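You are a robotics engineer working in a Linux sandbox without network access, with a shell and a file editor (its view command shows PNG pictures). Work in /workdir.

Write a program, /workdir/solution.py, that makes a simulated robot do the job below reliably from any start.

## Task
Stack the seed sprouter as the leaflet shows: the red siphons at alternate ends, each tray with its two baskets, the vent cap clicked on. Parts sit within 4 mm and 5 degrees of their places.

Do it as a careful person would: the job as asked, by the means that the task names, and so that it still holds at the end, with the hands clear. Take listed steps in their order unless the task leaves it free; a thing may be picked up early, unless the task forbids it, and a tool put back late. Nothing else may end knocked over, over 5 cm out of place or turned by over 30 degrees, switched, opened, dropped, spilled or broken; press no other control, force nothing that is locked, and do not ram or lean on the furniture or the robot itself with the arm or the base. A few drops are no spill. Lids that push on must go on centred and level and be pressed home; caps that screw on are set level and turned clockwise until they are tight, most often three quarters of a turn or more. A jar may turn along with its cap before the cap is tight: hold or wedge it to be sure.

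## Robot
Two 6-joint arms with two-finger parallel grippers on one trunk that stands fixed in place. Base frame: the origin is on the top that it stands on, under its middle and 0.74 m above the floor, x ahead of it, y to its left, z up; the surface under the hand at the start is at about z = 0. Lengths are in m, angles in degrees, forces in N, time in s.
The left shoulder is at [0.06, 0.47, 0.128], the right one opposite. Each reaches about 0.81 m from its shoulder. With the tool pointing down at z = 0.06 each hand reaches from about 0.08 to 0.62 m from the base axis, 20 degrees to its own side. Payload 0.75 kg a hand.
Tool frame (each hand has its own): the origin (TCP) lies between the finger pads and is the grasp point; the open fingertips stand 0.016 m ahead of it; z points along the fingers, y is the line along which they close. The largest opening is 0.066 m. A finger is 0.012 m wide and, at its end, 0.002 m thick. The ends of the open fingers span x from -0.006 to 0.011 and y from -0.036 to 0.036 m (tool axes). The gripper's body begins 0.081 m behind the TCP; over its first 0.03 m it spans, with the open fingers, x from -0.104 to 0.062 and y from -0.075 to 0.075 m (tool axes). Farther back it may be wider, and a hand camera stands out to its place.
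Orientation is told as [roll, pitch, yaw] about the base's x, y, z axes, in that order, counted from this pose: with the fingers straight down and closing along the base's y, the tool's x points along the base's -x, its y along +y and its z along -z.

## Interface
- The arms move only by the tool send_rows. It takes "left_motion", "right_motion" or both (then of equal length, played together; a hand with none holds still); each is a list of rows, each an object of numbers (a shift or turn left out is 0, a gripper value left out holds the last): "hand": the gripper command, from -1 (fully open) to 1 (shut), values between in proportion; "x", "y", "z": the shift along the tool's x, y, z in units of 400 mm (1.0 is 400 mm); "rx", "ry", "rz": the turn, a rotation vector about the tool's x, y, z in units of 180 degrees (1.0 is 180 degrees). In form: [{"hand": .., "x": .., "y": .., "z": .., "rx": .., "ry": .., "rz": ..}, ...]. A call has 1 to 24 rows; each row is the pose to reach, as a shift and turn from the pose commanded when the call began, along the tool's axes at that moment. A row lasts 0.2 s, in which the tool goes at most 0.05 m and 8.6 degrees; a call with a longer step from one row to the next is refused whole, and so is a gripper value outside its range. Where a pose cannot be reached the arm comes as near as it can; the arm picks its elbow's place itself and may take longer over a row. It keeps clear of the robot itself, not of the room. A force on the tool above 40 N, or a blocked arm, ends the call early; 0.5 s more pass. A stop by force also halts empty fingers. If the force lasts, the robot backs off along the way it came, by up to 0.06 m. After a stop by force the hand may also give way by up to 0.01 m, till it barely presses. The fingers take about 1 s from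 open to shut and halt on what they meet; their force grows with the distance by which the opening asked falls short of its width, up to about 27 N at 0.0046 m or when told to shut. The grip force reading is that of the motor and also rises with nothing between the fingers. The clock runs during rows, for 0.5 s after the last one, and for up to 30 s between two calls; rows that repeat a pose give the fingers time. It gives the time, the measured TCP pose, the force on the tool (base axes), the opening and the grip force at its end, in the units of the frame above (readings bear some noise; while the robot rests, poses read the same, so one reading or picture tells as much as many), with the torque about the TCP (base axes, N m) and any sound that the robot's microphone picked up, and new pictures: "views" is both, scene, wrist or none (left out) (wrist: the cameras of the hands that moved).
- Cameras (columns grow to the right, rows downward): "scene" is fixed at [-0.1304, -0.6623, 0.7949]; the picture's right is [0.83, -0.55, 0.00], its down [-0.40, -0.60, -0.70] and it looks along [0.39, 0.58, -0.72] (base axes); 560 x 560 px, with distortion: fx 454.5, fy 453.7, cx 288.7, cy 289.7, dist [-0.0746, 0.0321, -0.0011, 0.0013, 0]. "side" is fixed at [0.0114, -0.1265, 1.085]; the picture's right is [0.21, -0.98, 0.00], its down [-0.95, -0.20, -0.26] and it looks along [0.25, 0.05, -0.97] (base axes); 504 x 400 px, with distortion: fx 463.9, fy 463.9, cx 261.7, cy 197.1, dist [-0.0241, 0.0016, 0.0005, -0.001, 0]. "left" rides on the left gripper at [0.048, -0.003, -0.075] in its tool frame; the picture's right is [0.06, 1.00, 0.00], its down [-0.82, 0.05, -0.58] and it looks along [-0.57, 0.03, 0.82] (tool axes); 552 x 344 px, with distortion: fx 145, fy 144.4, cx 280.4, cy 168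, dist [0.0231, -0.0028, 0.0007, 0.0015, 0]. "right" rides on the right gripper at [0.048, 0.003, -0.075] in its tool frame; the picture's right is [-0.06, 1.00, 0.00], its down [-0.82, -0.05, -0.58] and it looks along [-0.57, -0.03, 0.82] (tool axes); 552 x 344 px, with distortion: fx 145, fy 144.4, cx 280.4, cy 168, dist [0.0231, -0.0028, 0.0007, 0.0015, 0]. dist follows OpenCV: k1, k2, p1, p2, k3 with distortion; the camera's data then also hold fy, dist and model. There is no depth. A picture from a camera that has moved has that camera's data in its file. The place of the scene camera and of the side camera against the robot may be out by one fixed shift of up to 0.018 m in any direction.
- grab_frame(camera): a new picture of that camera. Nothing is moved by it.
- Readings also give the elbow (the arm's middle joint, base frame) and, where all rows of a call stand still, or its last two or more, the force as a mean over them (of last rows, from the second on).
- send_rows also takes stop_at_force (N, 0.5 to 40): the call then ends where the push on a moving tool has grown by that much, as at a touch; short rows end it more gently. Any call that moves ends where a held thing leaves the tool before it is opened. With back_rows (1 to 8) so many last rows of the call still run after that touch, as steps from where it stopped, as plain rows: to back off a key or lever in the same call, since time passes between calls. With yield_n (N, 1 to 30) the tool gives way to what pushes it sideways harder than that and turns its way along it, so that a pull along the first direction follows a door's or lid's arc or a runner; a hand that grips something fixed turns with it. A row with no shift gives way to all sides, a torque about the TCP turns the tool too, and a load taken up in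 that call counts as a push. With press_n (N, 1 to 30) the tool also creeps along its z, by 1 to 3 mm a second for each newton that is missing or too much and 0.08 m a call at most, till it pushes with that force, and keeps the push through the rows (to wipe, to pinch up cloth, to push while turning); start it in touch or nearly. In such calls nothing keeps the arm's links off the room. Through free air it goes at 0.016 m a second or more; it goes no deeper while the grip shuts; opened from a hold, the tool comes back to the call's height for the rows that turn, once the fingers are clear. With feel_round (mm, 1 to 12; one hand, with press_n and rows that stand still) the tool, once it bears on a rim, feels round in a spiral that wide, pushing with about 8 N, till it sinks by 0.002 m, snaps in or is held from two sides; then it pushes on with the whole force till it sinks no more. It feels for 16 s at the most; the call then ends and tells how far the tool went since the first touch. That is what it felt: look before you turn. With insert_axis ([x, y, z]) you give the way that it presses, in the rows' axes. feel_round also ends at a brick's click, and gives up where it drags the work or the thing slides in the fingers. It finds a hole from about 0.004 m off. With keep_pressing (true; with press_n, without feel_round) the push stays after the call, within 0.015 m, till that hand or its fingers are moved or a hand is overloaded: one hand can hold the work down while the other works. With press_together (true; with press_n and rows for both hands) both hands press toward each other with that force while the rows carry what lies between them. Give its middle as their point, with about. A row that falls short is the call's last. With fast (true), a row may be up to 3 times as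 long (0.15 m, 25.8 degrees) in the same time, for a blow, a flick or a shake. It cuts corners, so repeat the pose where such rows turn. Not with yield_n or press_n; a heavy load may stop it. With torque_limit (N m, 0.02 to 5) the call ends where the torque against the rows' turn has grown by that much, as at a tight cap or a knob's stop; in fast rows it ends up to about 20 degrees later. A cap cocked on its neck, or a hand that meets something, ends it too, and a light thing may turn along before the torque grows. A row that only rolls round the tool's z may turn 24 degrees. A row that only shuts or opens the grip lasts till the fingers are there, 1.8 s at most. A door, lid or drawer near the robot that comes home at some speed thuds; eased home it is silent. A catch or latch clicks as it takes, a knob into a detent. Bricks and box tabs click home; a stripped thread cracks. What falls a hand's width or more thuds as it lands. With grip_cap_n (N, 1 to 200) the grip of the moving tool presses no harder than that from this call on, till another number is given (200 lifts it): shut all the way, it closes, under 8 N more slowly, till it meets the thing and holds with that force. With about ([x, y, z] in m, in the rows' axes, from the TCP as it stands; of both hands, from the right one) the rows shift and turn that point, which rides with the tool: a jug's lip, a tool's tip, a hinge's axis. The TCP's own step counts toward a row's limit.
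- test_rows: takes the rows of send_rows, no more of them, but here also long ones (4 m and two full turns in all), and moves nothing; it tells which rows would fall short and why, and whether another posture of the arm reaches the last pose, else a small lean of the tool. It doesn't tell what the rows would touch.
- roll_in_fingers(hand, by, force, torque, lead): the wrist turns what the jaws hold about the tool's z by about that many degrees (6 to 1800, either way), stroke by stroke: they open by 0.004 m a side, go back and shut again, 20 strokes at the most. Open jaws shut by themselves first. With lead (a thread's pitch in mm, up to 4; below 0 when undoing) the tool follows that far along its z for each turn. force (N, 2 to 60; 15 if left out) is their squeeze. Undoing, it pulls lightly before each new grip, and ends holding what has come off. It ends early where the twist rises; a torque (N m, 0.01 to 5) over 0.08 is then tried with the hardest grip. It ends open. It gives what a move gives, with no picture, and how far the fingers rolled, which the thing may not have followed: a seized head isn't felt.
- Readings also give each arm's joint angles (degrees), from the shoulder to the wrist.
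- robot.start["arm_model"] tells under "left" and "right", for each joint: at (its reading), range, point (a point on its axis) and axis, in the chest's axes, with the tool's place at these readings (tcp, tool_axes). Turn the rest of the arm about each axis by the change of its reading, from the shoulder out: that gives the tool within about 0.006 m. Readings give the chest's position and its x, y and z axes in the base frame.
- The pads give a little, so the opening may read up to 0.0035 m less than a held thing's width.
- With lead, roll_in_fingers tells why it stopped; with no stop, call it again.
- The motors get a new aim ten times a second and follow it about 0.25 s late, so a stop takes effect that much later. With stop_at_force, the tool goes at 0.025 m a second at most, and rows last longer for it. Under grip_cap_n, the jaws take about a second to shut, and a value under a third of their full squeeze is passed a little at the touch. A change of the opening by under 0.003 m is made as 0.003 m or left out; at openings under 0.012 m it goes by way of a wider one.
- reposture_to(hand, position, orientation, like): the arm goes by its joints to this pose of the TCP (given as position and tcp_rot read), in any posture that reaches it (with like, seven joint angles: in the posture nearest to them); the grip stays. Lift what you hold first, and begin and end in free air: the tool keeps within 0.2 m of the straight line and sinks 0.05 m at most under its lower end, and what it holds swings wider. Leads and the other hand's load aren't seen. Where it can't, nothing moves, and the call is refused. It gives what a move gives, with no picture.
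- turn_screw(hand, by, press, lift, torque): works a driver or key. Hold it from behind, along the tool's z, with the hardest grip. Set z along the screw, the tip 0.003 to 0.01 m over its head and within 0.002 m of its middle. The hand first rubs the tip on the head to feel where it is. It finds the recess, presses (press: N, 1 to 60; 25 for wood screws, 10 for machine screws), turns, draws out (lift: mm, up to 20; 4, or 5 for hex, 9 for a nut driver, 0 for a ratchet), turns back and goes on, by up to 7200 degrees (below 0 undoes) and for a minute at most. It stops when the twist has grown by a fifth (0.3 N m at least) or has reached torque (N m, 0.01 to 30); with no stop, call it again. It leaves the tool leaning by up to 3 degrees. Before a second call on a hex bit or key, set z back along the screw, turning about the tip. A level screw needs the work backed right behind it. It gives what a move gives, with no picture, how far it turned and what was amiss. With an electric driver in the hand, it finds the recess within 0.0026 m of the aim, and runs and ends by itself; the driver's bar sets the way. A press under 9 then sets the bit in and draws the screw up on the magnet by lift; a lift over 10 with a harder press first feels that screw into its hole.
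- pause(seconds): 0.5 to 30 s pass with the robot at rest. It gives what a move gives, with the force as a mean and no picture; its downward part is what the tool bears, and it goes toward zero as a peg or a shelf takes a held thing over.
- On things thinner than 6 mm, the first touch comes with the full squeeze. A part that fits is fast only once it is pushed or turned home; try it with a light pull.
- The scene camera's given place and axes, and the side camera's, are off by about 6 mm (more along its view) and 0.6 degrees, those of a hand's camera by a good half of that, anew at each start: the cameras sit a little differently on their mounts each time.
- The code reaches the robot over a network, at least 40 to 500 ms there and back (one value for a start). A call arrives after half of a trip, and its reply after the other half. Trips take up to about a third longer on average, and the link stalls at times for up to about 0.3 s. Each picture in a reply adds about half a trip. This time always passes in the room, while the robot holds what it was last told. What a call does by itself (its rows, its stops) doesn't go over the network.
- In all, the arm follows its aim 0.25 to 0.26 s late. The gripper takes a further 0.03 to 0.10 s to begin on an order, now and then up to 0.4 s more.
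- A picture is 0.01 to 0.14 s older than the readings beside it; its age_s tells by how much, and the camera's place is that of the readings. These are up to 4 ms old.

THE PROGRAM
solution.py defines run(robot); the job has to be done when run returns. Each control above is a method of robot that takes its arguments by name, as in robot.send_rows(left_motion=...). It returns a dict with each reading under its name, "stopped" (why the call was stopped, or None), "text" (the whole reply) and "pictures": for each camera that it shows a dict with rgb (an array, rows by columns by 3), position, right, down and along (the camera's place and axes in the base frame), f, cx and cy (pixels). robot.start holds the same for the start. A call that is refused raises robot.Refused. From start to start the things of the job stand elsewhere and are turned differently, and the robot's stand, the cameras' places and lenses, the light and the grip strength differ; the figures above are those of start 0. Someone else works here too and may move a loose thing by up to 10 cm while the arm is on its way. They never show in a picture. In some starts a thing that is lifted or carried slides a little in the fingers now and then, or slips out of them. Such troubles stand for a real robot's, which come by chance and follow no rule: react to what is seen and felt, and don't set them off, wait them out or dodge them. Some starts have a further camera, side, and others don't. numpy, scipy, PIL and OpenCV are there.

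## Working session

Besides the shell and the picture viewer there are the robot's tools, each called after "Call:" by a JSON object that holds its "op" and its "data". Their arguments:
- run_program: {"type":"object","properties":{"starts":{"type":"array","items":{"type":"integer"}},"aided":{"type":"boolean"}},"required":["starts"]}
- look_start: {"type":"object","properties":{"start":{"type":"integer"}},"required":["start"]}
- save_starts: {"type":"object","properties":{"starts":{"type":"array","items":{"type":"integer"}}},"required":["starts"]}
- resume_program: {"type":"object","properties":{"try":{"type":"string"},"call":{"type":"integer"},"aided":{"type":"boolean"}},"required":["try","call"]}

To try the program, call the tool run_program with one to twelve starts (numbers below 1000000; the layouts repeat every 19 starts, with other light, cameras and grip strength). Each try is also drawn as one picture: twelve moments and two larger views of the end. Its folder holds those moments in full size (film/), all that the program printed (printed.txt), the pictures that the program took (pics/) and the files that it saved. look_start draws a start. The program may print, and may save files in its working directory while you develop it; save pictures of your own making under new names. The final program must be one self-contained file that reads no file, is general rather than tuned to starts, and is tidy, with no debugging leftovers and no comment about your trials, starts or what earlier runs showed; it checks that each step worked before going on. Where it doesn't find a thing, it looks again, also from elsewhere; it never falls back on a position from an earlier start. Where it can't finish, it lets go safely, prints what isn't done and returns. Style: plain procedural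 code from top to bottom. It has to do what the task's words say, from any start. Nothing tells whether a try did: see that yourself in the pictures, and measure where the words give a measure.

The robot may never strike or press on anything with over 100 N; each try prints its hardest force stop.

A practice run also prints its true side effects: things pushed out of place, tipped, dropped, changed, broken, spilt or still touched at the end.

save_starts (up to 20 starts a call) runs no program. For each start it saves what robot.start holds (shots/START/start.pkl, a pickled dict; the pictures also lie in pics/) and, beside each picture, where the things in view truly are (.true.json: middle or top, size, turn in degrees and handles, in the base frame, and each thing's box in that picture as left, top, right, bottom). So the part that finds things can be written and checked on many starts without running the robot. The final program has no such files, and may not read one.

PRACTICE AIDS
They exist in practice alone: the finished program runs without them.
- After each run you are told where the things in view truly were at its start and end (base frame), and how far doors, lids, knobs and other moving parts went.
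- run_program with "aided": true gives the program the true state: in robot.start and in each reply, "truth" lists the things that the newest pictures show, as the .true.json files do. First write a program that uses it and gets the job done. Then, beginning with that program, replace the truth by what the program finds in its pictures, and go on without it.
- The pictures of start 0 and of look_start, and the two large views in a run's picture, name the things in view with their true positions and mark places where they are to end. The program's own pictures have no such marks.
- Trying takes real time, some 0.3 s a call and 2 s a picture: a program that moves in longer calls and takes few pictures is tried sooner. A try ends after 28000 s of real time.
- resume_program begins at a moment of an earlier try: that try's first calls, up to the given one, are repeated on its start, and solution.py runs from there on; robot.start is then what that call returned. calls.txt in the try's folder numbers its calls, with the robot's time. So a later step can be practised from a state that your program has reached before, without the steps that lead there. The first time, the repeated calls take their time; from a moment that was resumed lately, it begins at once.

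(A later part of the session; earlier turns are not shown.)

View /workdir/tmp/c.png

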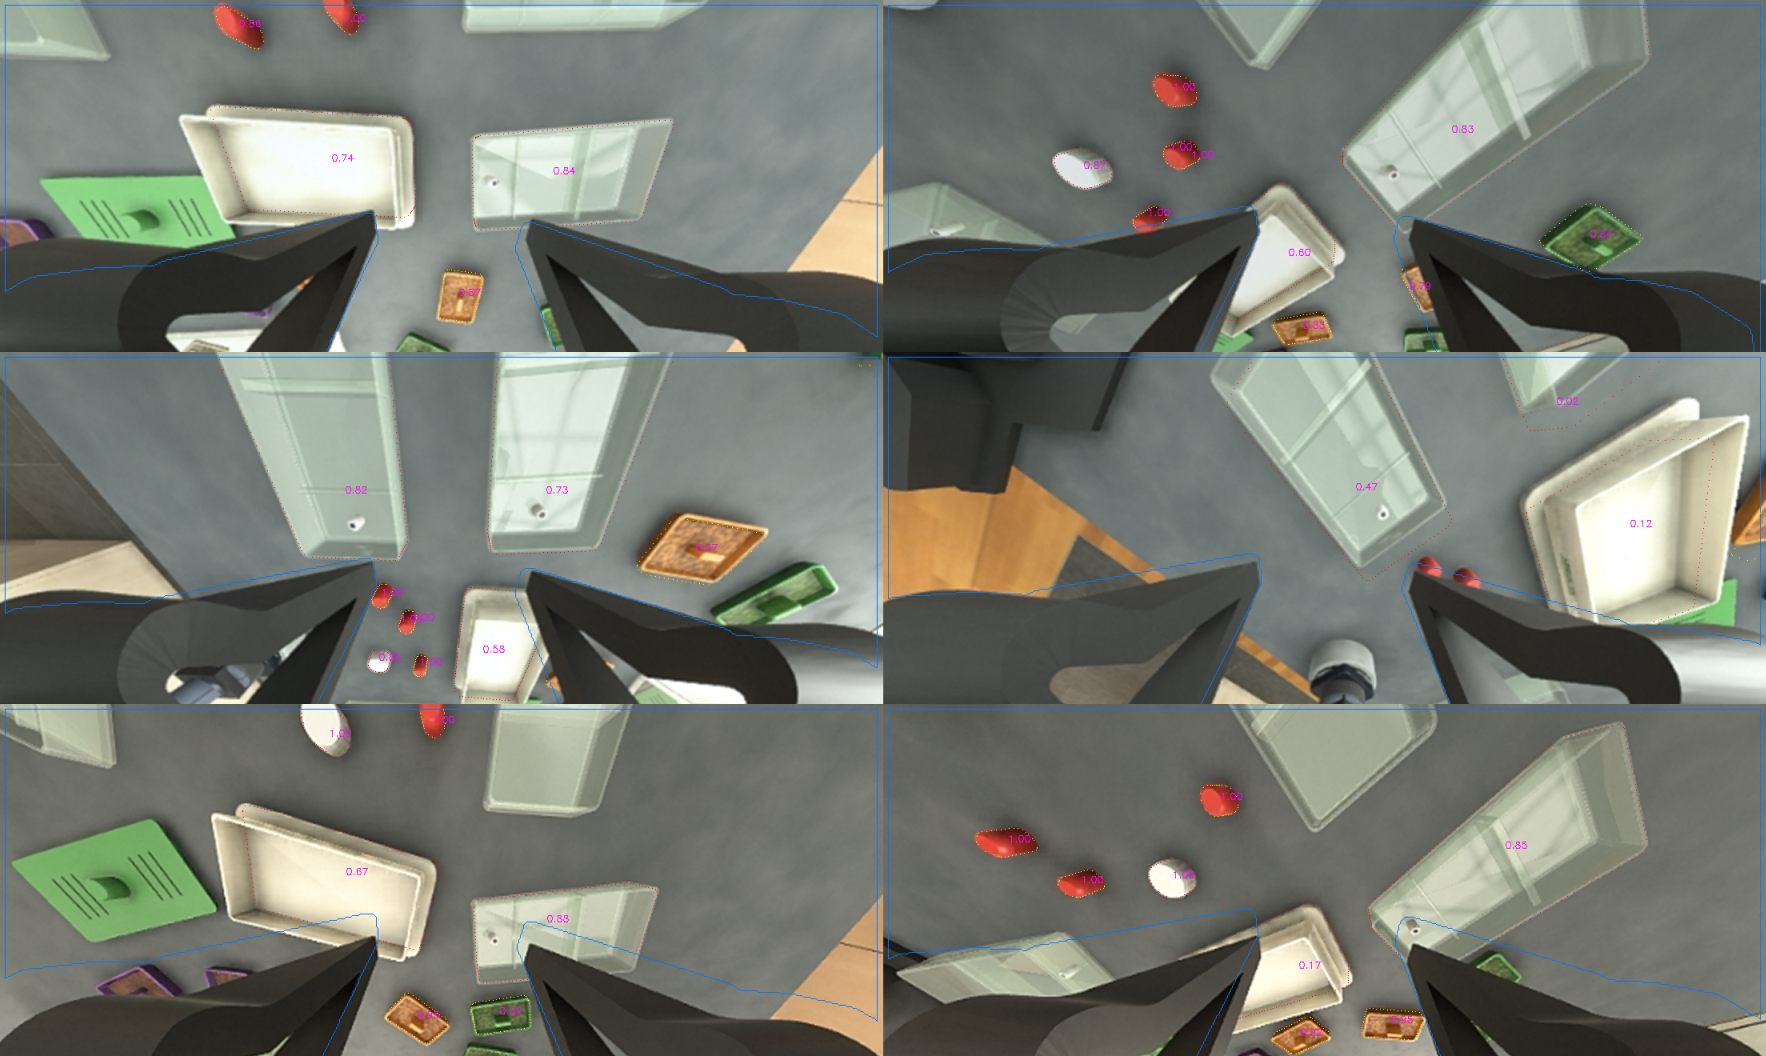

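```bash
cd /workdir && ls && wc -l src/*.py && cat src/p1_geometry.py
```

```text
a5.py
ba.py
ba2.py
ba3.py
base0.py
devlib.py
devq.py
dump.py
ex1.py
ex2.py
ex3.py
ex4.py
ex5.py
ex6.py
g1.py
g2.py
g3.py
g4.py
g5.py
g6.py
kin0.py
lib0.py
mont.py
pics
plot0.py
runs
shots
solution.py
src
start0
t1.py
t2.py
t3.py
t4.py
t5.py
t6.py
tmp
vis0.py
  233 src/p1_geometry.py
  159 src/p2_arm.py
  236 src/p3_vision.py
  194 src/p4_find.py
  822 total
"""Stack the seed sprouter: three trays with baskets and siphons, the lid and the vent cap.

The hand cameras find the parts by their outlines. One Kalman filter holds the
places of the parts and the errors of both arms, and every picture refines it.
Lengths are in metres and angles in radians; a pose is a 4 x 4 matrix.
"""
import cv2
import numpy as np
from numpy.linalg import inv, norm
from scipy.linalg import block_diag
from scipy.spatial import ConvexHull
from scipy.spatial.transform import Rotation

MM = 1e-3
DEG = np.pi / 180
X, Y, Z = np.eye(3)


class Trouble(Exception):
    """A step did not work."""


# ---------------------------------------------------------------- poses and shapes

def pose(shift=(0, 0, 0), turn=(0, 0, 0)):
    T = np.eye(4)
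    T[:3, :3] = cv2.Rodrigues(np.array(turn, float))[0]
    T[:3, 3] = shift
    return T


def upright(x, y, z=0.0, yaw=0.0):
    return pose((x, y, z), Z * yaw)


def raised(T, height):
    return pose(Z * height) @ T


def twist(T):
    """The shift and the rotation vector of a pose."""
    return np.r_[T[:3, 3], Rotation.from_matrix(T[:3, :3]).as_rotvec()]


def adjoint(T):
    """Carries a small twist from the frame T into the frame that T is given in."""
    R = T[:3, :3]
    return np.block([[R, np.cross(T[:3, 3], R.T).T], [np.zeros((3, 3)), R]])


def apply(T, points):
    return points @ T[:3, :3].T + T[:3, 3]


def yaw_of(T):
    return np.arctan2(T[1, 0], T[0, 0])


def tilt_of(T):
    return np.arccos(min(T[2, 2], 1.0))


def wrap(angle):
    return (angle + np.pi) % (2 * np.pi) - np.pi


def spread(across, up, tilt, yaw):
    """The covariance of a pose, from deviations in mm and degrees."""
    return np.diag([across * MM, across * MM, up * MM, tilt * DEG, tilt * DEG, yaw * DEG]) ** 2


def ring(length, width, radius, z):
    """A level rectangle with round corners, from measures in mm."""
    points = []
    for k, (sx, sy) in enumerate(((1, 1), (-1, 1), (-1, -1), (1, -1))):
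        for a in np.linspace(k, k + 1, 5) * np.pi / 2:
            points.append((sx * (length / 2 - radius) + radius * np.cos(a),
                           sy * (width / 2 - radius) + radius * np.sin(a), z))
    return np.array(points) * MM


def disc(diameter, z):
    a = np.arange(24) * np.pi / 12
    return np.c_[diameter / 2 * np.cos(a), diameter / 2 * np.sin(a), np.full(24, z)] * MM


def solid(*rings):
    """The convex hull of the rings: corners, face planes, and edges with their two faces."""
    corners = np.vstack(rings)
    hull = ConvexHull(corners)
    planes = hull.equations
    edges = [(face[k - 2], face[k - 1], i, beside[k])
             for i, (face, beside) in enumerate(zip(hull.simplices, hull.neighbors))
             for k in range(3)
             if beside[k] > i and planes[i, :3] @ planes[beside[k], :3] < 1 - 1e-7]
    return dict(corners=corners, planes=planes, edges=np.array(edges),
                faces=np.unique(planes.round(6), axis=0), middle=corners.mean(0))


def outline(shape, eye, step):
    """Points along the outline of a solid seen from eye, with their tangents and normals."""
    front = shape["planes"][:, :3] @ eye + shape["planes"][:, 3] > 0
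    edges = shape["edges"][front[shape["edges"][:, 2]] != front[shape["edges"][:, 3]]]
    first = shape["corners"][edges[:, 0]]
    along = shape["corners"][edges[:, 1]] - first
    length = norm(along, axis=1)
    end = np.cumsum(length)
    s = np.arange(step / 2, length.sum(), step)
    k = np.searchsorted(end, s)
    tangent = along[k] / length[k, None]
    points = first[k] + tangent * (length[k] - end[k] + s)[:, None]
    normal = np.cross(tangent, points - eye)
    normal *= np.sign(((points - shape["middle"]) * normal).sum(1))[:, None]
    return points, tangent, normal / (norm(normal, axis=1)[:, None] + 1e-12)


def entry(shape, eye, points):
    """Where the rays from eye to the points enter a solid: 1 is at the point, inf is a miss."""
    faces = shape["faces"]
    slope = (points - eye) @ faces[:, :3].T
    t = -(faces[:, :3] @ eye + faces[:, 3]) / np.where(slope == 0, 1e-12, slope)
    enter = np.where(slope < 0, t, -np.inf).max(1)
    leave = np.where(slope >= 0, t, np.inf).min(1)
    return np.where((enter < leave) & (leave > 0), enter, np.inf)


def distance(shape, points):
    """How far points lie outside a solid, at the least."""
    return (points @ shape["faces"][:, :3].T + shape["faces"][:, 3]).max(-1)


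# ---------------------------------------------------------------- the parts

# A part's frame stands at the middle of its foot. A tray's stub is at its +x end.
SHAPES = {
    "dish": solid(ring(175.4, 91.5, 5.5, 51.4), ring(175.4, 91.5, 5.5, 51)),
    "tray": solid(ring(175.4, 91.6, 5.7, 45.5), ring(175.4, 91.6, 5.7, 6), ring(168, 84.5, 3, 0)),
    "lid": solid(ring(176.4, 92.4, 7, 7), ring(176.4, 92.4, 7, 5), ring(168, 84, 3, 0)),
    "basket": solid(ring(55, 83, 6, 14.5), ring(53.5, 81.5, 6, 4.5)),
    "siphon": solid(disc(19, 0), disc(19, 24.5), disc(13.5, 29)),
    "cap": solid(disc(32, 0), disc(31, 20.5)),
}
BODIES = dict(
    SHAPES,
    dish=solid(ring(176, 92, 5.5, 52), ring(200, 116, 12, 9), ring(200, 116, 12, 0)),
    lid=solid(ring(176, 92, 6.5, 7), ring(176, 92, 6.5, 0), disc(22, 27)),
    basket=solid(ring(55, 83, 6, 14.5), ring(55, 83, 6, 0), ring(6, 25, 1, 30)),
    leaflet=solid(ring(420, 193, 1, 0), ring(420, 4, 1, 265) + Y * 45 * MM),
)
# For the search: length and width (none for a round thing), and the heights of the outline's
# far and near sides, in mm.
OUTLINES = {
    "dish": (175.5, 91.5, 51.5, 51.5),
    "tray": (175.5, 91.5, 45.5, 4),
    "lid": (176, 92, 7, 5),
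    "basket": (55, 83, 14.5, 5),
    "siphon": (19, None, 25, 0),
    "cap": (32, None, 20.5, 0),
}
# Each sort of part: its kind, how many there are, the channel in which it stands out
# from the mat, and its tint (red against green, yellow against blue).
SORTS = {
    "lid": ("lid", 1, "green", (-0.41, 0.26)),
    "tray": ("tray", 3, "pale", (0.0, 0.03)),
    "dish": ("dish", 1, "pale", (0.1, 0.13)),
    "orange basket": ("basket", 2, "orange", (0.53, 0.6)),
    "green basket": ("basket", 2, "green", (-0.31, 0.23)),
    "purple basket": ("basket", 2, "purple", (0.33, -0.25)),
    "siphon": ("siphon", 3, "red", (1.2, 0.68)),
    "vent cap": ("cap", 1, "pale", (0.05, 0.02)),
}
CHANNELS = {
    "pale": (1 / 3, 1 / 3, 1 / 3),
    "green": (-0.5, 1, -0.5),
    "orange": (1, 0, -1),
    "purple": (0.5, -1, 0.5),
    "red": (1, -1, 0),
}

STUB = np.array([65, 0, 24]) * MM

# One finger as convex pieces, in mm: tool x, distance outward from the pad, tool z.
FINGER = [
    [(x, t, z) for xs, ts, z in (((-1.5, 8), (0, 2), 16), ((-16, 18), (6, 25), -36),
                                 ((-20, 18), (7, 25), -59)) for x in xs for t in ts],
    [(x, t, z) for x, z in ((18, -38), (21.5, -43), (24, -49), (23.5, -55), (18, -60))
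     for t in (6, 26)],
    [(x, t, z) for x in (-20, 18) for t, z in ((7, -59), (26, -59), (7, -81), (42, -81))],
]


def finger_pieces(width):
    return [(np.array(piece) * MM + Y * width / 2) * (1, side, 1)
            for side in (-1, 1) for piece in FINGER]


# ---------------------------------------------------------------- the filter

# A node is a dict whose pose "T" is estimated; "at" gives its rows in the covariance.
FILTER = dict(nodes=[], cov=np.zeros((0, 0)))
THINGS = []


def add_node(node, T, cov):
    n = len(FILTER["cov"])
    FILTER["cov"] = np.pad(FILTER["cov"], (0, 6))
    FILTER["nodes"].append(node)
    node["at"] = slice(n, n + 6)
    reset_node(node, T, cov)
    return node


def reset_node(node, T, cov):
    node["T"] = T
    FILTER["cov"][node["at"]] = 0
    FILTER["cov"][:, node["at"]] = 0
    loosen_node(node, cov)


def loosen_node(node, cov):
    FILTER["cov"][node["at"], node["at"]] += cov


def update_filter(jacobian, prior, shift, posterior):
    """Takes in that the twist jacobian @ state, of covariance prior, was found to be shift."""
    gain = np.linalg.solve(prior, jacobian @ FILTER["cov"]).T
    change = gain @ shift
    cov = FILTER["cov"] - gain @ (prior - posterior) @ gain.T
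    FILTER["cov"] = (cov + cov.T) / 2
    for node in FILTER["nodes"]:
        node["T"] = node["T"] @ pose(*change[node["at"]].reshape(2, 3))
```

```bash
cd /workdir && cat src/p2_arm.py
```

```text
# ---------------------------------------------------------------- the arms

# Joints: waist, shoulder, elbow, forearm roll, wrist pitch, wrist roll; all 0 points straight up.
AXES = (Z, Y, Y, Z, Y, Z)
DOWN = np.diag([-1.0, 1.0, -1.0])
HALF_BAND = np.array([0.12, 0.9, 0.45, 0.15, 0.25, 0.2]) * DEG
RESOLUTION = np.array([0.14, 0.2, 0.2, 0.04, 0.04, 0.08]) * DEG
OPEN = 0.066
ARMS = {}


def make_arm(start, name):
    model = start["arm_model"][name]
    points = np.array(model["point"] + [model["tcp"]]) + start["chest position"]
    upper, fore, hand = (norm(points[b] - points[a]) for a, b in ((1, 3), (3, 5), (5, 7)))
    arm = dict(name=name, side=np.sign(points[1, 1]), shoulder=points[1], held=None,
               offsets=(0, 0, upper, fore, 0, 0), lengths=(upper, fore, hand),
               way=np.ones(6, int), trim=np.zeros((2, 6)), synced=False)
    take_readings(arm, start)
    arm["mount"] = inv(arm["read"]) @ camera_pose(start["pictures"][name])
    errors = [spread(4, 4, 1.0, 0.1)]
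    for axis, offset in zip(AXES, (1.5, 2, 2, 2.5, 2.5, 3)):
        errors.append(np.diag(np.r_[np.full(3, 0.6 * MM), (0.2 + axis * offset) * DEG]) ** 2)
    errors += [spread(3, 3, 0.4, 0.4), spread(0, 0, 0, 0)]
    arm["errors"] = [add_node({}, np.eye(4), cov) for cov in errors]
    # The joints' errors largely cancel at the fingertips.
    frames = chain(arm, arm["q"])
    jacobian = np.zeros((3, len(FILTER["cov"])))
    for node, frame in zip(arm["errors"], frames[:7]):
        jacobian[:, node["at"]] = adjoint(inv(frames[7]) @ frame)[:3]
    prior = jacobian @ FILTER["cov"] @ jacobian.T
    update_filter(jacobian, prior, np.zeros(3), inv(inv(prior) + np.eye(3) / (5 * MM) ** 2))
    return arm


def chain(arm, q, true=True):
    """The frames of the base, the six links and the tool: as they truly lie, or as read."""
    errors = [node["T"] for node in arm["errors"]] if true else [np.eye(4)] * 7
    frames = [pose(arm["shoulder"]) @ errors[0]]
    for axis, offset, angle, error in zip(AXES, arm["offsets"], q, errors[1:]):
        frames.append(frames[-1] @ pose(Z * offset, axis * angle) @ error)
    return frames + [frames[-1] @ pose(Z * arm["lengths"][2])]


def tool_pose(arm):
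    return chain(arm, arm["q"])[-1]


def model_joints(arm, T):
    """The joints of the error-free arm for a tool pose; stretched if it is out of reach."""
    upper, fore, hand = arm["lengths"]
    wrist = T[:3, 3] - hand * T[:3, 2] - arm["shoulder"]
    bend = np.arccos(np.clip((wrist @ wrist - upper ** 2 - fore ** 2) / (2 * upper * fore), -1, 1))
    waist = np.arctan2(wrist[1], wrist[0])
    lean = np.arctan2(norm(wrist[:2]), wrist[2])
    lean -= np.arctan2(fore * np.sin(bend), upper + fore * np.cos(bend))
    R = (pose(turn=Z * waist) @ pose(turn=Y * (lean + bend)))[:3, :3].T @ T[:3, :3]
    return np.array([waist, lean, bend, np.arctan2(R[1, 2], R[0, 2]),
                     np.arccos(np.clip(R[2, 2], -1, 1)), np.arctan2(R[2, 1], -R[2, 0])])


def joints_for(arm, T, rounds=3):
    """The readings at which the tool truly stands at T, or None if they are out of range."""
    aim = T
    q = model_joints(arm, aim)
    for _ in range(rounds):
        aim = chain(arm, q, true=False)[-1] @ inv(chain(arm, q)[-1]) @ T
        q = model_joints(arm, aim)
    return q if room_in_joints(q) > 0 else None


def room_in_joints(q):
    low = np.array([-140, -50, 10, -120, 15, -171]) * DEG
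    high = np.array([140, 78, 155, 120, 122, 171]) * DEG
    return min((q - low).min(), (high - q).min())


def take_readings(arm, reply):
    name = arm["name"]
    arm["read"] = pose(reply[name + "_position"])
    turn = Rotation.from_euler("xyz", reply[name + "_tcp_rot"], degrees=True)
    arm["read"][:3, :3] = turn.as_matrix() @ DOWN
    arm["q"] = model_joints(arm, arm["read"])
    arm["width"] = reply[name + "_width"]


def lead(arm, q, way):
    """How far each joint's command has to lie ahead of it, against gravity and friction."""
    out = arm["lengths"][0] * np.sin(q[1]) + arm["lengths"][1] * np.sin(q[1] + q[2])
    sag = np.array([0, 0.45 - 4.1 * out, -0.3, 0, 0.3, 0]) * DEG
    return sag + way * HALF_BAND + np.where(way > 0, *arm["trim"])


def reposture(robot, arm, q):
    """Goes to the joints q by a command that does not depend on the one before."""
    way = np.where(q > arm["q"], 1, -1)
    order = q + lead(arm, q, way)
    T = chain(arm, order, true=False)[-1]
    angles = Rotation.from_matrix(T[:3, :3] @ DOWN).as_euler("xyz", degrees=True)
    reply = robot.reposture_to(hand=arm["name"], position=T[:3, 3].tolist(),
                               orientation=angles.tolist())
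    take_readings(arm, reply)
    arm.update(order=order, way=way, synced=not reply["stopped"])


def send(robot, arm, orders, **options):
    """Commands the joints orders, one a row. Tells whether all rows were run."""
    for first in range(0, len(orders), 24):
        part = orders[first:first + 24]
        base = inv(chain(arm, arm["order"], true=False)[-1])
        steps = [twist(base @ chain(arm, q, true=False)[-1]) / np.repeat([0.4, np.pi], 3)
                 for q in part]
        rows = [dict(zip(("x", "y", "z", "rx", "ry", "rz"), step.tolist())) for step in steps]
        reply = robot.send_rows(**{arm["name"] + "_motion": rows}, **options)
        take_readings(arm, reply)
        arm["order"] = part[-1]
        if reply["stopped"] or "out of reach" in reply["text"]:
            arm.update(order=arm["q"] + lead(arm, arm["q"], 0 * arm["way"]), synced=False)
            return False
    return True


def follow(robot, arm, path, step=40 * MM, learn=True):
    """Moves through the joint readings in path, at most step a row."""
    orders, last, before = [], arm["order"], arm["q"]
    moved = np.zeros(6, bool)
    for q in path:
        moving = abs(q - before) > 1e-5
        moved |= moving
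        arm["way"] = np.where(moving, np.sign(q - before), arm["way"]).astype(int)
        begin = np.where(moving, before + lead(arm, before, arm["way"]), last)
        end = np.where(moving, q + lead(arm, q, arm["way"]), last)
        count = max(rows_needed(arm, last, end, 40 * MM), rows_needed(arm, before, q, step))
        for k in range(1, count + 1):
            order = begin + (end - begin) * k / count
            parts = rows_needed(arm, last, order, 48 * MM, 8.4 * DEG)
            orders += [last + (order - last) * (i + 1) / parts for i in range(parts)]
            last = order
        before = q
    if not send(robot, arm, orders + [last]):
        raise Trouble(f"the {arm['name']} arm was stopped on its way")
    if learn:
        missing = arm["order"] - arm["q"] - lead(arm, arm["q"], arm["way"])
        arm["trim"] += missing * moved * [arm["way"] > 0, arm["way"] < 0]
        arm["trim"] = np.clip(arm["trim"], -1.5 * DEG, 1.5 * DEG)


def rows_needed(arm, a, b, step, turn=7 * DEG):
    tools = [chain(arm, a + (b - a) * s, true=False)[-1] for s in np.linspace(0, 1, 5)]
    moves = [twist(inv(p) @ q) for p, q in zip(tools, tools[1:])]
    return 1 + int(4 * max(max(norm(m[:3]) / step, norm(m[3:]) / turn) for m in moves))


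def set_grip(robot, arm, width):
    """Opens the fingers to width; 0 shuts them on what lies between."""
    row = dict(hand=float(np.clip(1 - 2 * width / OPEN, -1, 1)))
    take_readings(arm, robot.send_rows(**{arm["name"] + "_motion": [row]}))
```

```bash
cd /workdir && cat src/p3_vision.py
```

```text
# ---------------------------------------------------------------- pictures

SEEN = 0.6
FAINTEST = 2.0


def camera_pose(picture):
    T = pose(picture["position"])
    axes = np.array([picture["right"], picture["down"], picture["along"]]).T
    T[:3, :3] = Rotation.from_matrix(axes).as_matrix()
    return T


def pixels(view, points):
    """Projects points given in the camera's frame."""
    lens = view["lens"]
    depth = np.maximum(points[..., 2], 1e-4)
    x, y = np.clip(points[..., 0] / depth, -3, 3), np.clip(points[..., 1] / depth, -3, 3)
    k1, k2, p1, p2, k3 = lens["dist"]
    r2 = np.minimum(x * x + y * y, 7)
    gain = 1 + r2 * (k1 + r2 * (k2 + r2 * k3))
    u = lens["f"] * (x * gain + 2 * p1 * x * y + p2 * (r2 + 2 * x * x)) + lens["cx"]
    v = lens["fy"] * (y * gain + p1 * (r2 + 2 * y * y) + 2 * p2 * x * y) + lens["cy"]
    return np.stack([u, v], -1).astype(np.float32)


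def sample(image, uv, border=cv2.BORDER_REPLICATE):
    if len(uv) == 0:
        return np.zeros(uv.shape[:-1] + image.shape[2:], np.float32)
    if uv.ndim == 2:
        return sample(image, uv[None], border)[0]
    return cv2.remap(image, uv.astype(np.float32), None, cv2.INTER_LINEAR, borderMode=border)


def camera_frames(view):
    """The frames at which the nodes of the arm's errors act; the last one is the camera."""
    arm = view["arm"]
    frames = chain(arm, view["q"])
    mount = frames[7] @ arm["mount"] @ arm["errors"][7]["T"]
    return frames[:7] + [mount, mount @ arm["errors"][8]["T"]]


def make_view(arm, picture):
    """Prepares a picture: its colours are balanced so that the mat is grey."""
    view = dict(arm=arm, lens=picture, width=arm["width"],
                q=model_joints(arm, camera_pose(picture) @ inv(arm["mount"])))
    open_view(view)
    rgb = cv2.GaussianBlur(picture["rgb"].astype(np.float32), (0, 0), 0.6)
    ground = np.mgrid[-0.1:0.7:0.01, -0.55:0.55:0.01, 0:1].reshape(3, -1).T
    uv = pixels(view, apply(inv(camera_frames(view)[-1]), ground))
    seen = sample(rgb, uv[sample(view["free"], uv, cv2.BORDER_CONSTANT) > 0.99])
    darker = seen[seen.sum(1) <= np.percentile(seen.sum(1), 60)]
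    mat = np.median(darker, axis=0) + 1
    view["rgb"] = rgb * (mat.mean() / mat)
    view["mat"] = mat.mean()
    view["channels"] = {name: view["rgb"] @ np.float32(mix) for name, mix in CHANNELS.items()}
    light = view["channels"]["pale"] + np.float32(view["mat"])
    for name, channel in view["channels"].items():
        channel *= 80 / view["mat"] if name == "pale" else 160 / light
    return view


def open_view(view):
    """Gives the view an error of its own in the filter, and masks the fingers."""
    arm = view["arm"]
    reset_node(arm["errors"][8], np.eye(4), spread(0.3, 0.3, 0.12, 0.12))
    to_camera = inv(arm["mount"] @ arm["errors"][7]["T"])
    free = np.zeros(view["lens"]["rgb"].shape[:2], np.float32)
    free[2:-2, 2:-2] = 1
    for piece in finger_pieces(view["width"]):
        points = apply(to_camera, piece)
        points = np.vstack([points + d * MM for d in (X, -X, Y, -Y)])
        cv2.fillConvexPoly(free, cv2.convexHull(pixels(view, points).astype(np.int32)), 0)
    view["free"] = cv2.erode(free, np.ones((3, 3)))


def world_pose(thing):
    """A held thing's pose is kept in the frame of its hand's camera."""
    arm = thing["hand"]
    if arm is None:
        return thing["T"]
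    return tool_pose(arm) @ arm["mount"] @ arm["errors"][7]["T"] @ thing["T"]


def predict(view, thing):
    """The thing's pose in the camera's frame, and how the filter's nodes move it."""
    jacobian = np.zeros((6, len(FILTER["cov"])))
    if "at" in thing:
        jacobian[:, thing["at"]] = np.eye(6)
    if thing["hand"] is view["arm"]:
        return thing["T"], jacobian
    frames = camera_frames(view)
    to_thing = inv(world_pose(thing))
    for node, frame in zip(view["arm"]["errors"], frames):
        jacobian[:, node["at"]] = -adjoint(to_thing @ frame)
    return inv(to_thing @ frames[-1]), jacobian


def neighbours(view, thing):
    """The other things near the line of sight, with their poses in the camera's frame."""
    to_camera = inv(camera_frames(view)[-1])
    poses = [(other, other["T"] if other["hand"] is view["arm"] else to_camera @ world_pose(other))
             for other in THINGS if other is not thing and other is not thing.get("inside")]
    middle = apply(predict(view, thing)[0], thing["body"]["middle"])
    near = []
    for other, T in poses:
        centre = apply(T, other["body"]["middle"])
        apart = np.arccos(np.clip(centre @ middle / norm(centre) / norm(middle), -1, 1))
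        if apart < 0.1 + 1.3 * (other["radius"] / norm(centre) + thing["radius"] / norm(middle)):
            near.append((other, T))
    return near


def visible_outline(view, thing, T, others):
    """The free part of a thing's outline: pixels, outward normals, and their motion per twist."""
    step = 2 * max(norm(T[:3, 3]), 0.08) / view["lens"]["f"]
    points, tangent, normal = outline(thing["shape"], inv(T)[:3, 3], min(step, thing["radius"] / 6))
    total = len(points)
    uv = pixels(view, apply(T, points))
    keep = (sample(view["free"], uv, cv2.BORDER_CONSTANT) > 0.99) & (apply(T, points)[:, 2] > 0.02)
    for other, U in others:
        confusing = thing["channel"] in ("pale", other["channel"])
        for out in (0, 1.2 * step):
            probe = apply(inv(U) @ T, points + normal * out)
            keep &= entry(other["body"], inv(U)[:3, 3], probe) >= (np.inf if confusing else 1)
    points, tangent, normal, uv = points[keep], tangent[keep], normal[keep], uv[keep]
    motion = np.stack([pixels(view, apply(T, points + d * MM)) - pixels(view, apply(T, points - d * MM))
                       for d in (X, Y, Z)], -1) / (2 * MM)
    along = np.einsum("nij,nj->ni", motion, tangent)
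    across = np.c_[along[:, 1], -along[:, 0]] / (norm(along, axis=1)[:, None] + 1e-9)
    across *= np.sign(np.einsum("ni,nij,nj->n", across, motion, normal))[:, None]
    push = np.einsum("ni,nij->nj", across, motion)
    return uv, across, np.c_[push, np.cross(points, push)], len(uv) / max(total, 1)


def nearest_edges(view, channel, uv, across, reach):
    """Along each normal, the offset and the strength of the best edge that is brighter inside."""
    s = np.arange(-2 * reach.max(initial=1) - 1, 2 * reach.max(initial=1) + 1.01, 0.25)
    line = uv[:, None] + s[:, None] * across[:, None]
    profile = sample(view["channels"][channel], line)
    free = sample(view["free"], line, cv2.BORDER_CONSTANT)[:, 2:-2] > 0.5
    slope, s = (profile[:, :-4] - profile[:, 4:]) * free, s[2:-2]
    left, middle, right = slope[:, :-2], slope[:, 1:-1], slope[:, 2:]
    peak = (middle >= left) & (middle > right) & (middle > 0) & free[:, :-2] & free[:, 2:]
    worth = np.sqrt(middle * peak) * np.exp(-0.5 * (s[1:-1] / reach[:, None]) ** 2)
    i, k = np.arange(len(uv)), worth.argmax(1)
    a, b, c = left[i, k], middle[i, k], right[i, k]
    return s[1:-1][k] + 0.125 * np.clip((a - c) / (a - 2 * b + c - 1e-9), -1, 1), b * peak[i, k]


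def fit_outlines(view, things):
    """Fits the things' outlines to the picture together, within what the filter allows.

    Gives a record for each thing that is in view, and the prior covariance of their twists.
    """
    fits = []
    for thing in things:
        T, jacobian = predict(view, thing)
        fit = dict(thing=thing, T=T, jacobian=jacobian, others=neighbours(view, thing))
        if len(visible_outline(view, thing, T, fit["others"])[0]) >= 12:
            fits.append(fit)
    if not fits:
        return [], None
    # Each fit has seven unknowns: the twist, and how far the edges are shifted outward by blur.
    jacobian = np.vstack([np.pad(fit["jacobian"], ((0, 1), (0, 0))) for fit in fits])
    prior = jacobian @ FILTER["cov"] @ jacobian.T
    for k, fit in enumerate(fits):
        fit["rows"] = slice(7 * k, 7 * k + 7)
        prior[fit["rows"], fit["rows"]] += model_error(fit["thing"], fit["T"])
    stiffness, x = inv(prior), np.zeros(len(prior))
    for limit in (12, 7, 4.5, 3, 2, 1.3, 1, 1):
        for fit in fits:
            match_edges(view, fit, x[fit["rows"]], prior[fit["rows"], fit["rows"]], limit)
        for narrowing in (1, 0.5, 0.3, 0.3):
            information, pull = stiffness.copy(), np.zeros(len(x))
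            for fit in fits:
                J, rows = fit["motion"], fit["rows"]
                miss = (J @ x[rows] - fit["goal"]) / np.maximum(0.35, narrowing * fit["reach"])
                weight = fit["clear"] / (1 + miss ** 2) / (0.3 ** 2 * max(1, len(J) / 40))
                fit["information"], fit["pull"] = (J.T * weight) @ J, (J.T * weight) @ fit["goal"]
                information[rows, rows] += fit["information"]
                pull[rows] = fit["pull"]
            x = np.linalg.solve(information, pull)
    for fit in fits:
        fit["shift"] = x[fit["rows"]]
        fit["support"] = support(fit)
    return fits, prior


def model_error(thing, T):
    """How far one fit may be off for reasons that all its edges share."""
    far = norm(T[:3, 3])
    cov = np.pad(spread(0.05 + 0.5 * far, 0.05 + 0.5 * far, 0.1 + 2 * far, 0.1 + 0.5 * far), (0, 1))
    cov[:3, :3] += np.outer(inv(T)[:3, 3], inv(T)[:3, 3]) * 0.004 ** 2
    cov[6, 6] = 0.3 ** 2
    if "at" not in thing:
        cov[:6, :6] += thing["doubt"]
    return cov


def match_edges(view, fit, shift, prior, limit):
    thing = fit["thing"]
    T = fit["T"] @ pose(shift[:3], shift[3:6])
    uv, across, motion, fit["share"] = visible_outline(view, thing, T, fit["others"])
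    motion = np.c_[motion, np.ones(len(uv))]
    reach = np.clip(1.5 * np.sqrt(np.einsum("ni,ij,nj->n", motion, prior, motion)), 1, limit)
    offset, strength = nearest_edges(view, thing["channel"], uv, across, reach)
    fit.update(motion=motion, reach=reach, goal=offset + motion[:, :6] @ shift[:6],
               clear=strength > FAINTEST, strength=strength)


def support(fit):
    """The share of the outline that lies on an edge, in the direction where it is least."""
    if len(fit["goal"]) < 12 or abs(fit["shift"][6]) > 1:
        return 0.0
    good = fit["clear"] & (abs(fit["motion"] @ fit["shift"] - fit["goal"]) < 0.9)
    level = fit["motion"][:, [0, 1, 5]] / [1, 1, fit["thing"]["radius"]]
    floor = np.eye(3) * 0.02 * (level ** 2).sum()
    ratio = np.linalg.solve(level.T @ level + floor, level[good].T @ level[good] + floor * good.mean())
    return np.linalg.eigvals(ratio).real.min()


def observe(view, things):
    """Refines the filter with those outlines that are seen where expected. Gives all fits."""
    fits, prior = fit_outlines(view, things)
    taken = [fit for fit in fits if fit["support"] > SEEN]
    if taken:
        rows = np.concatenate([np.r_[fit["rows"]] for fit in taken])
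        prior = prior[np.ix_(rows, rows)]
        posterior = inv(inv(prior) + block_diag(*(fit["information"] for fit in taken)))
        jacobian = np.vstack([np.pad(fit["jacobian"], ((0, 1), (0, 0))) for fit in taken])
        shift = posterior @ np.concatenate([fit["pull"] for fit in taken])
        update_filter(jacobian, prior, shift, posterior)
    return fits
```

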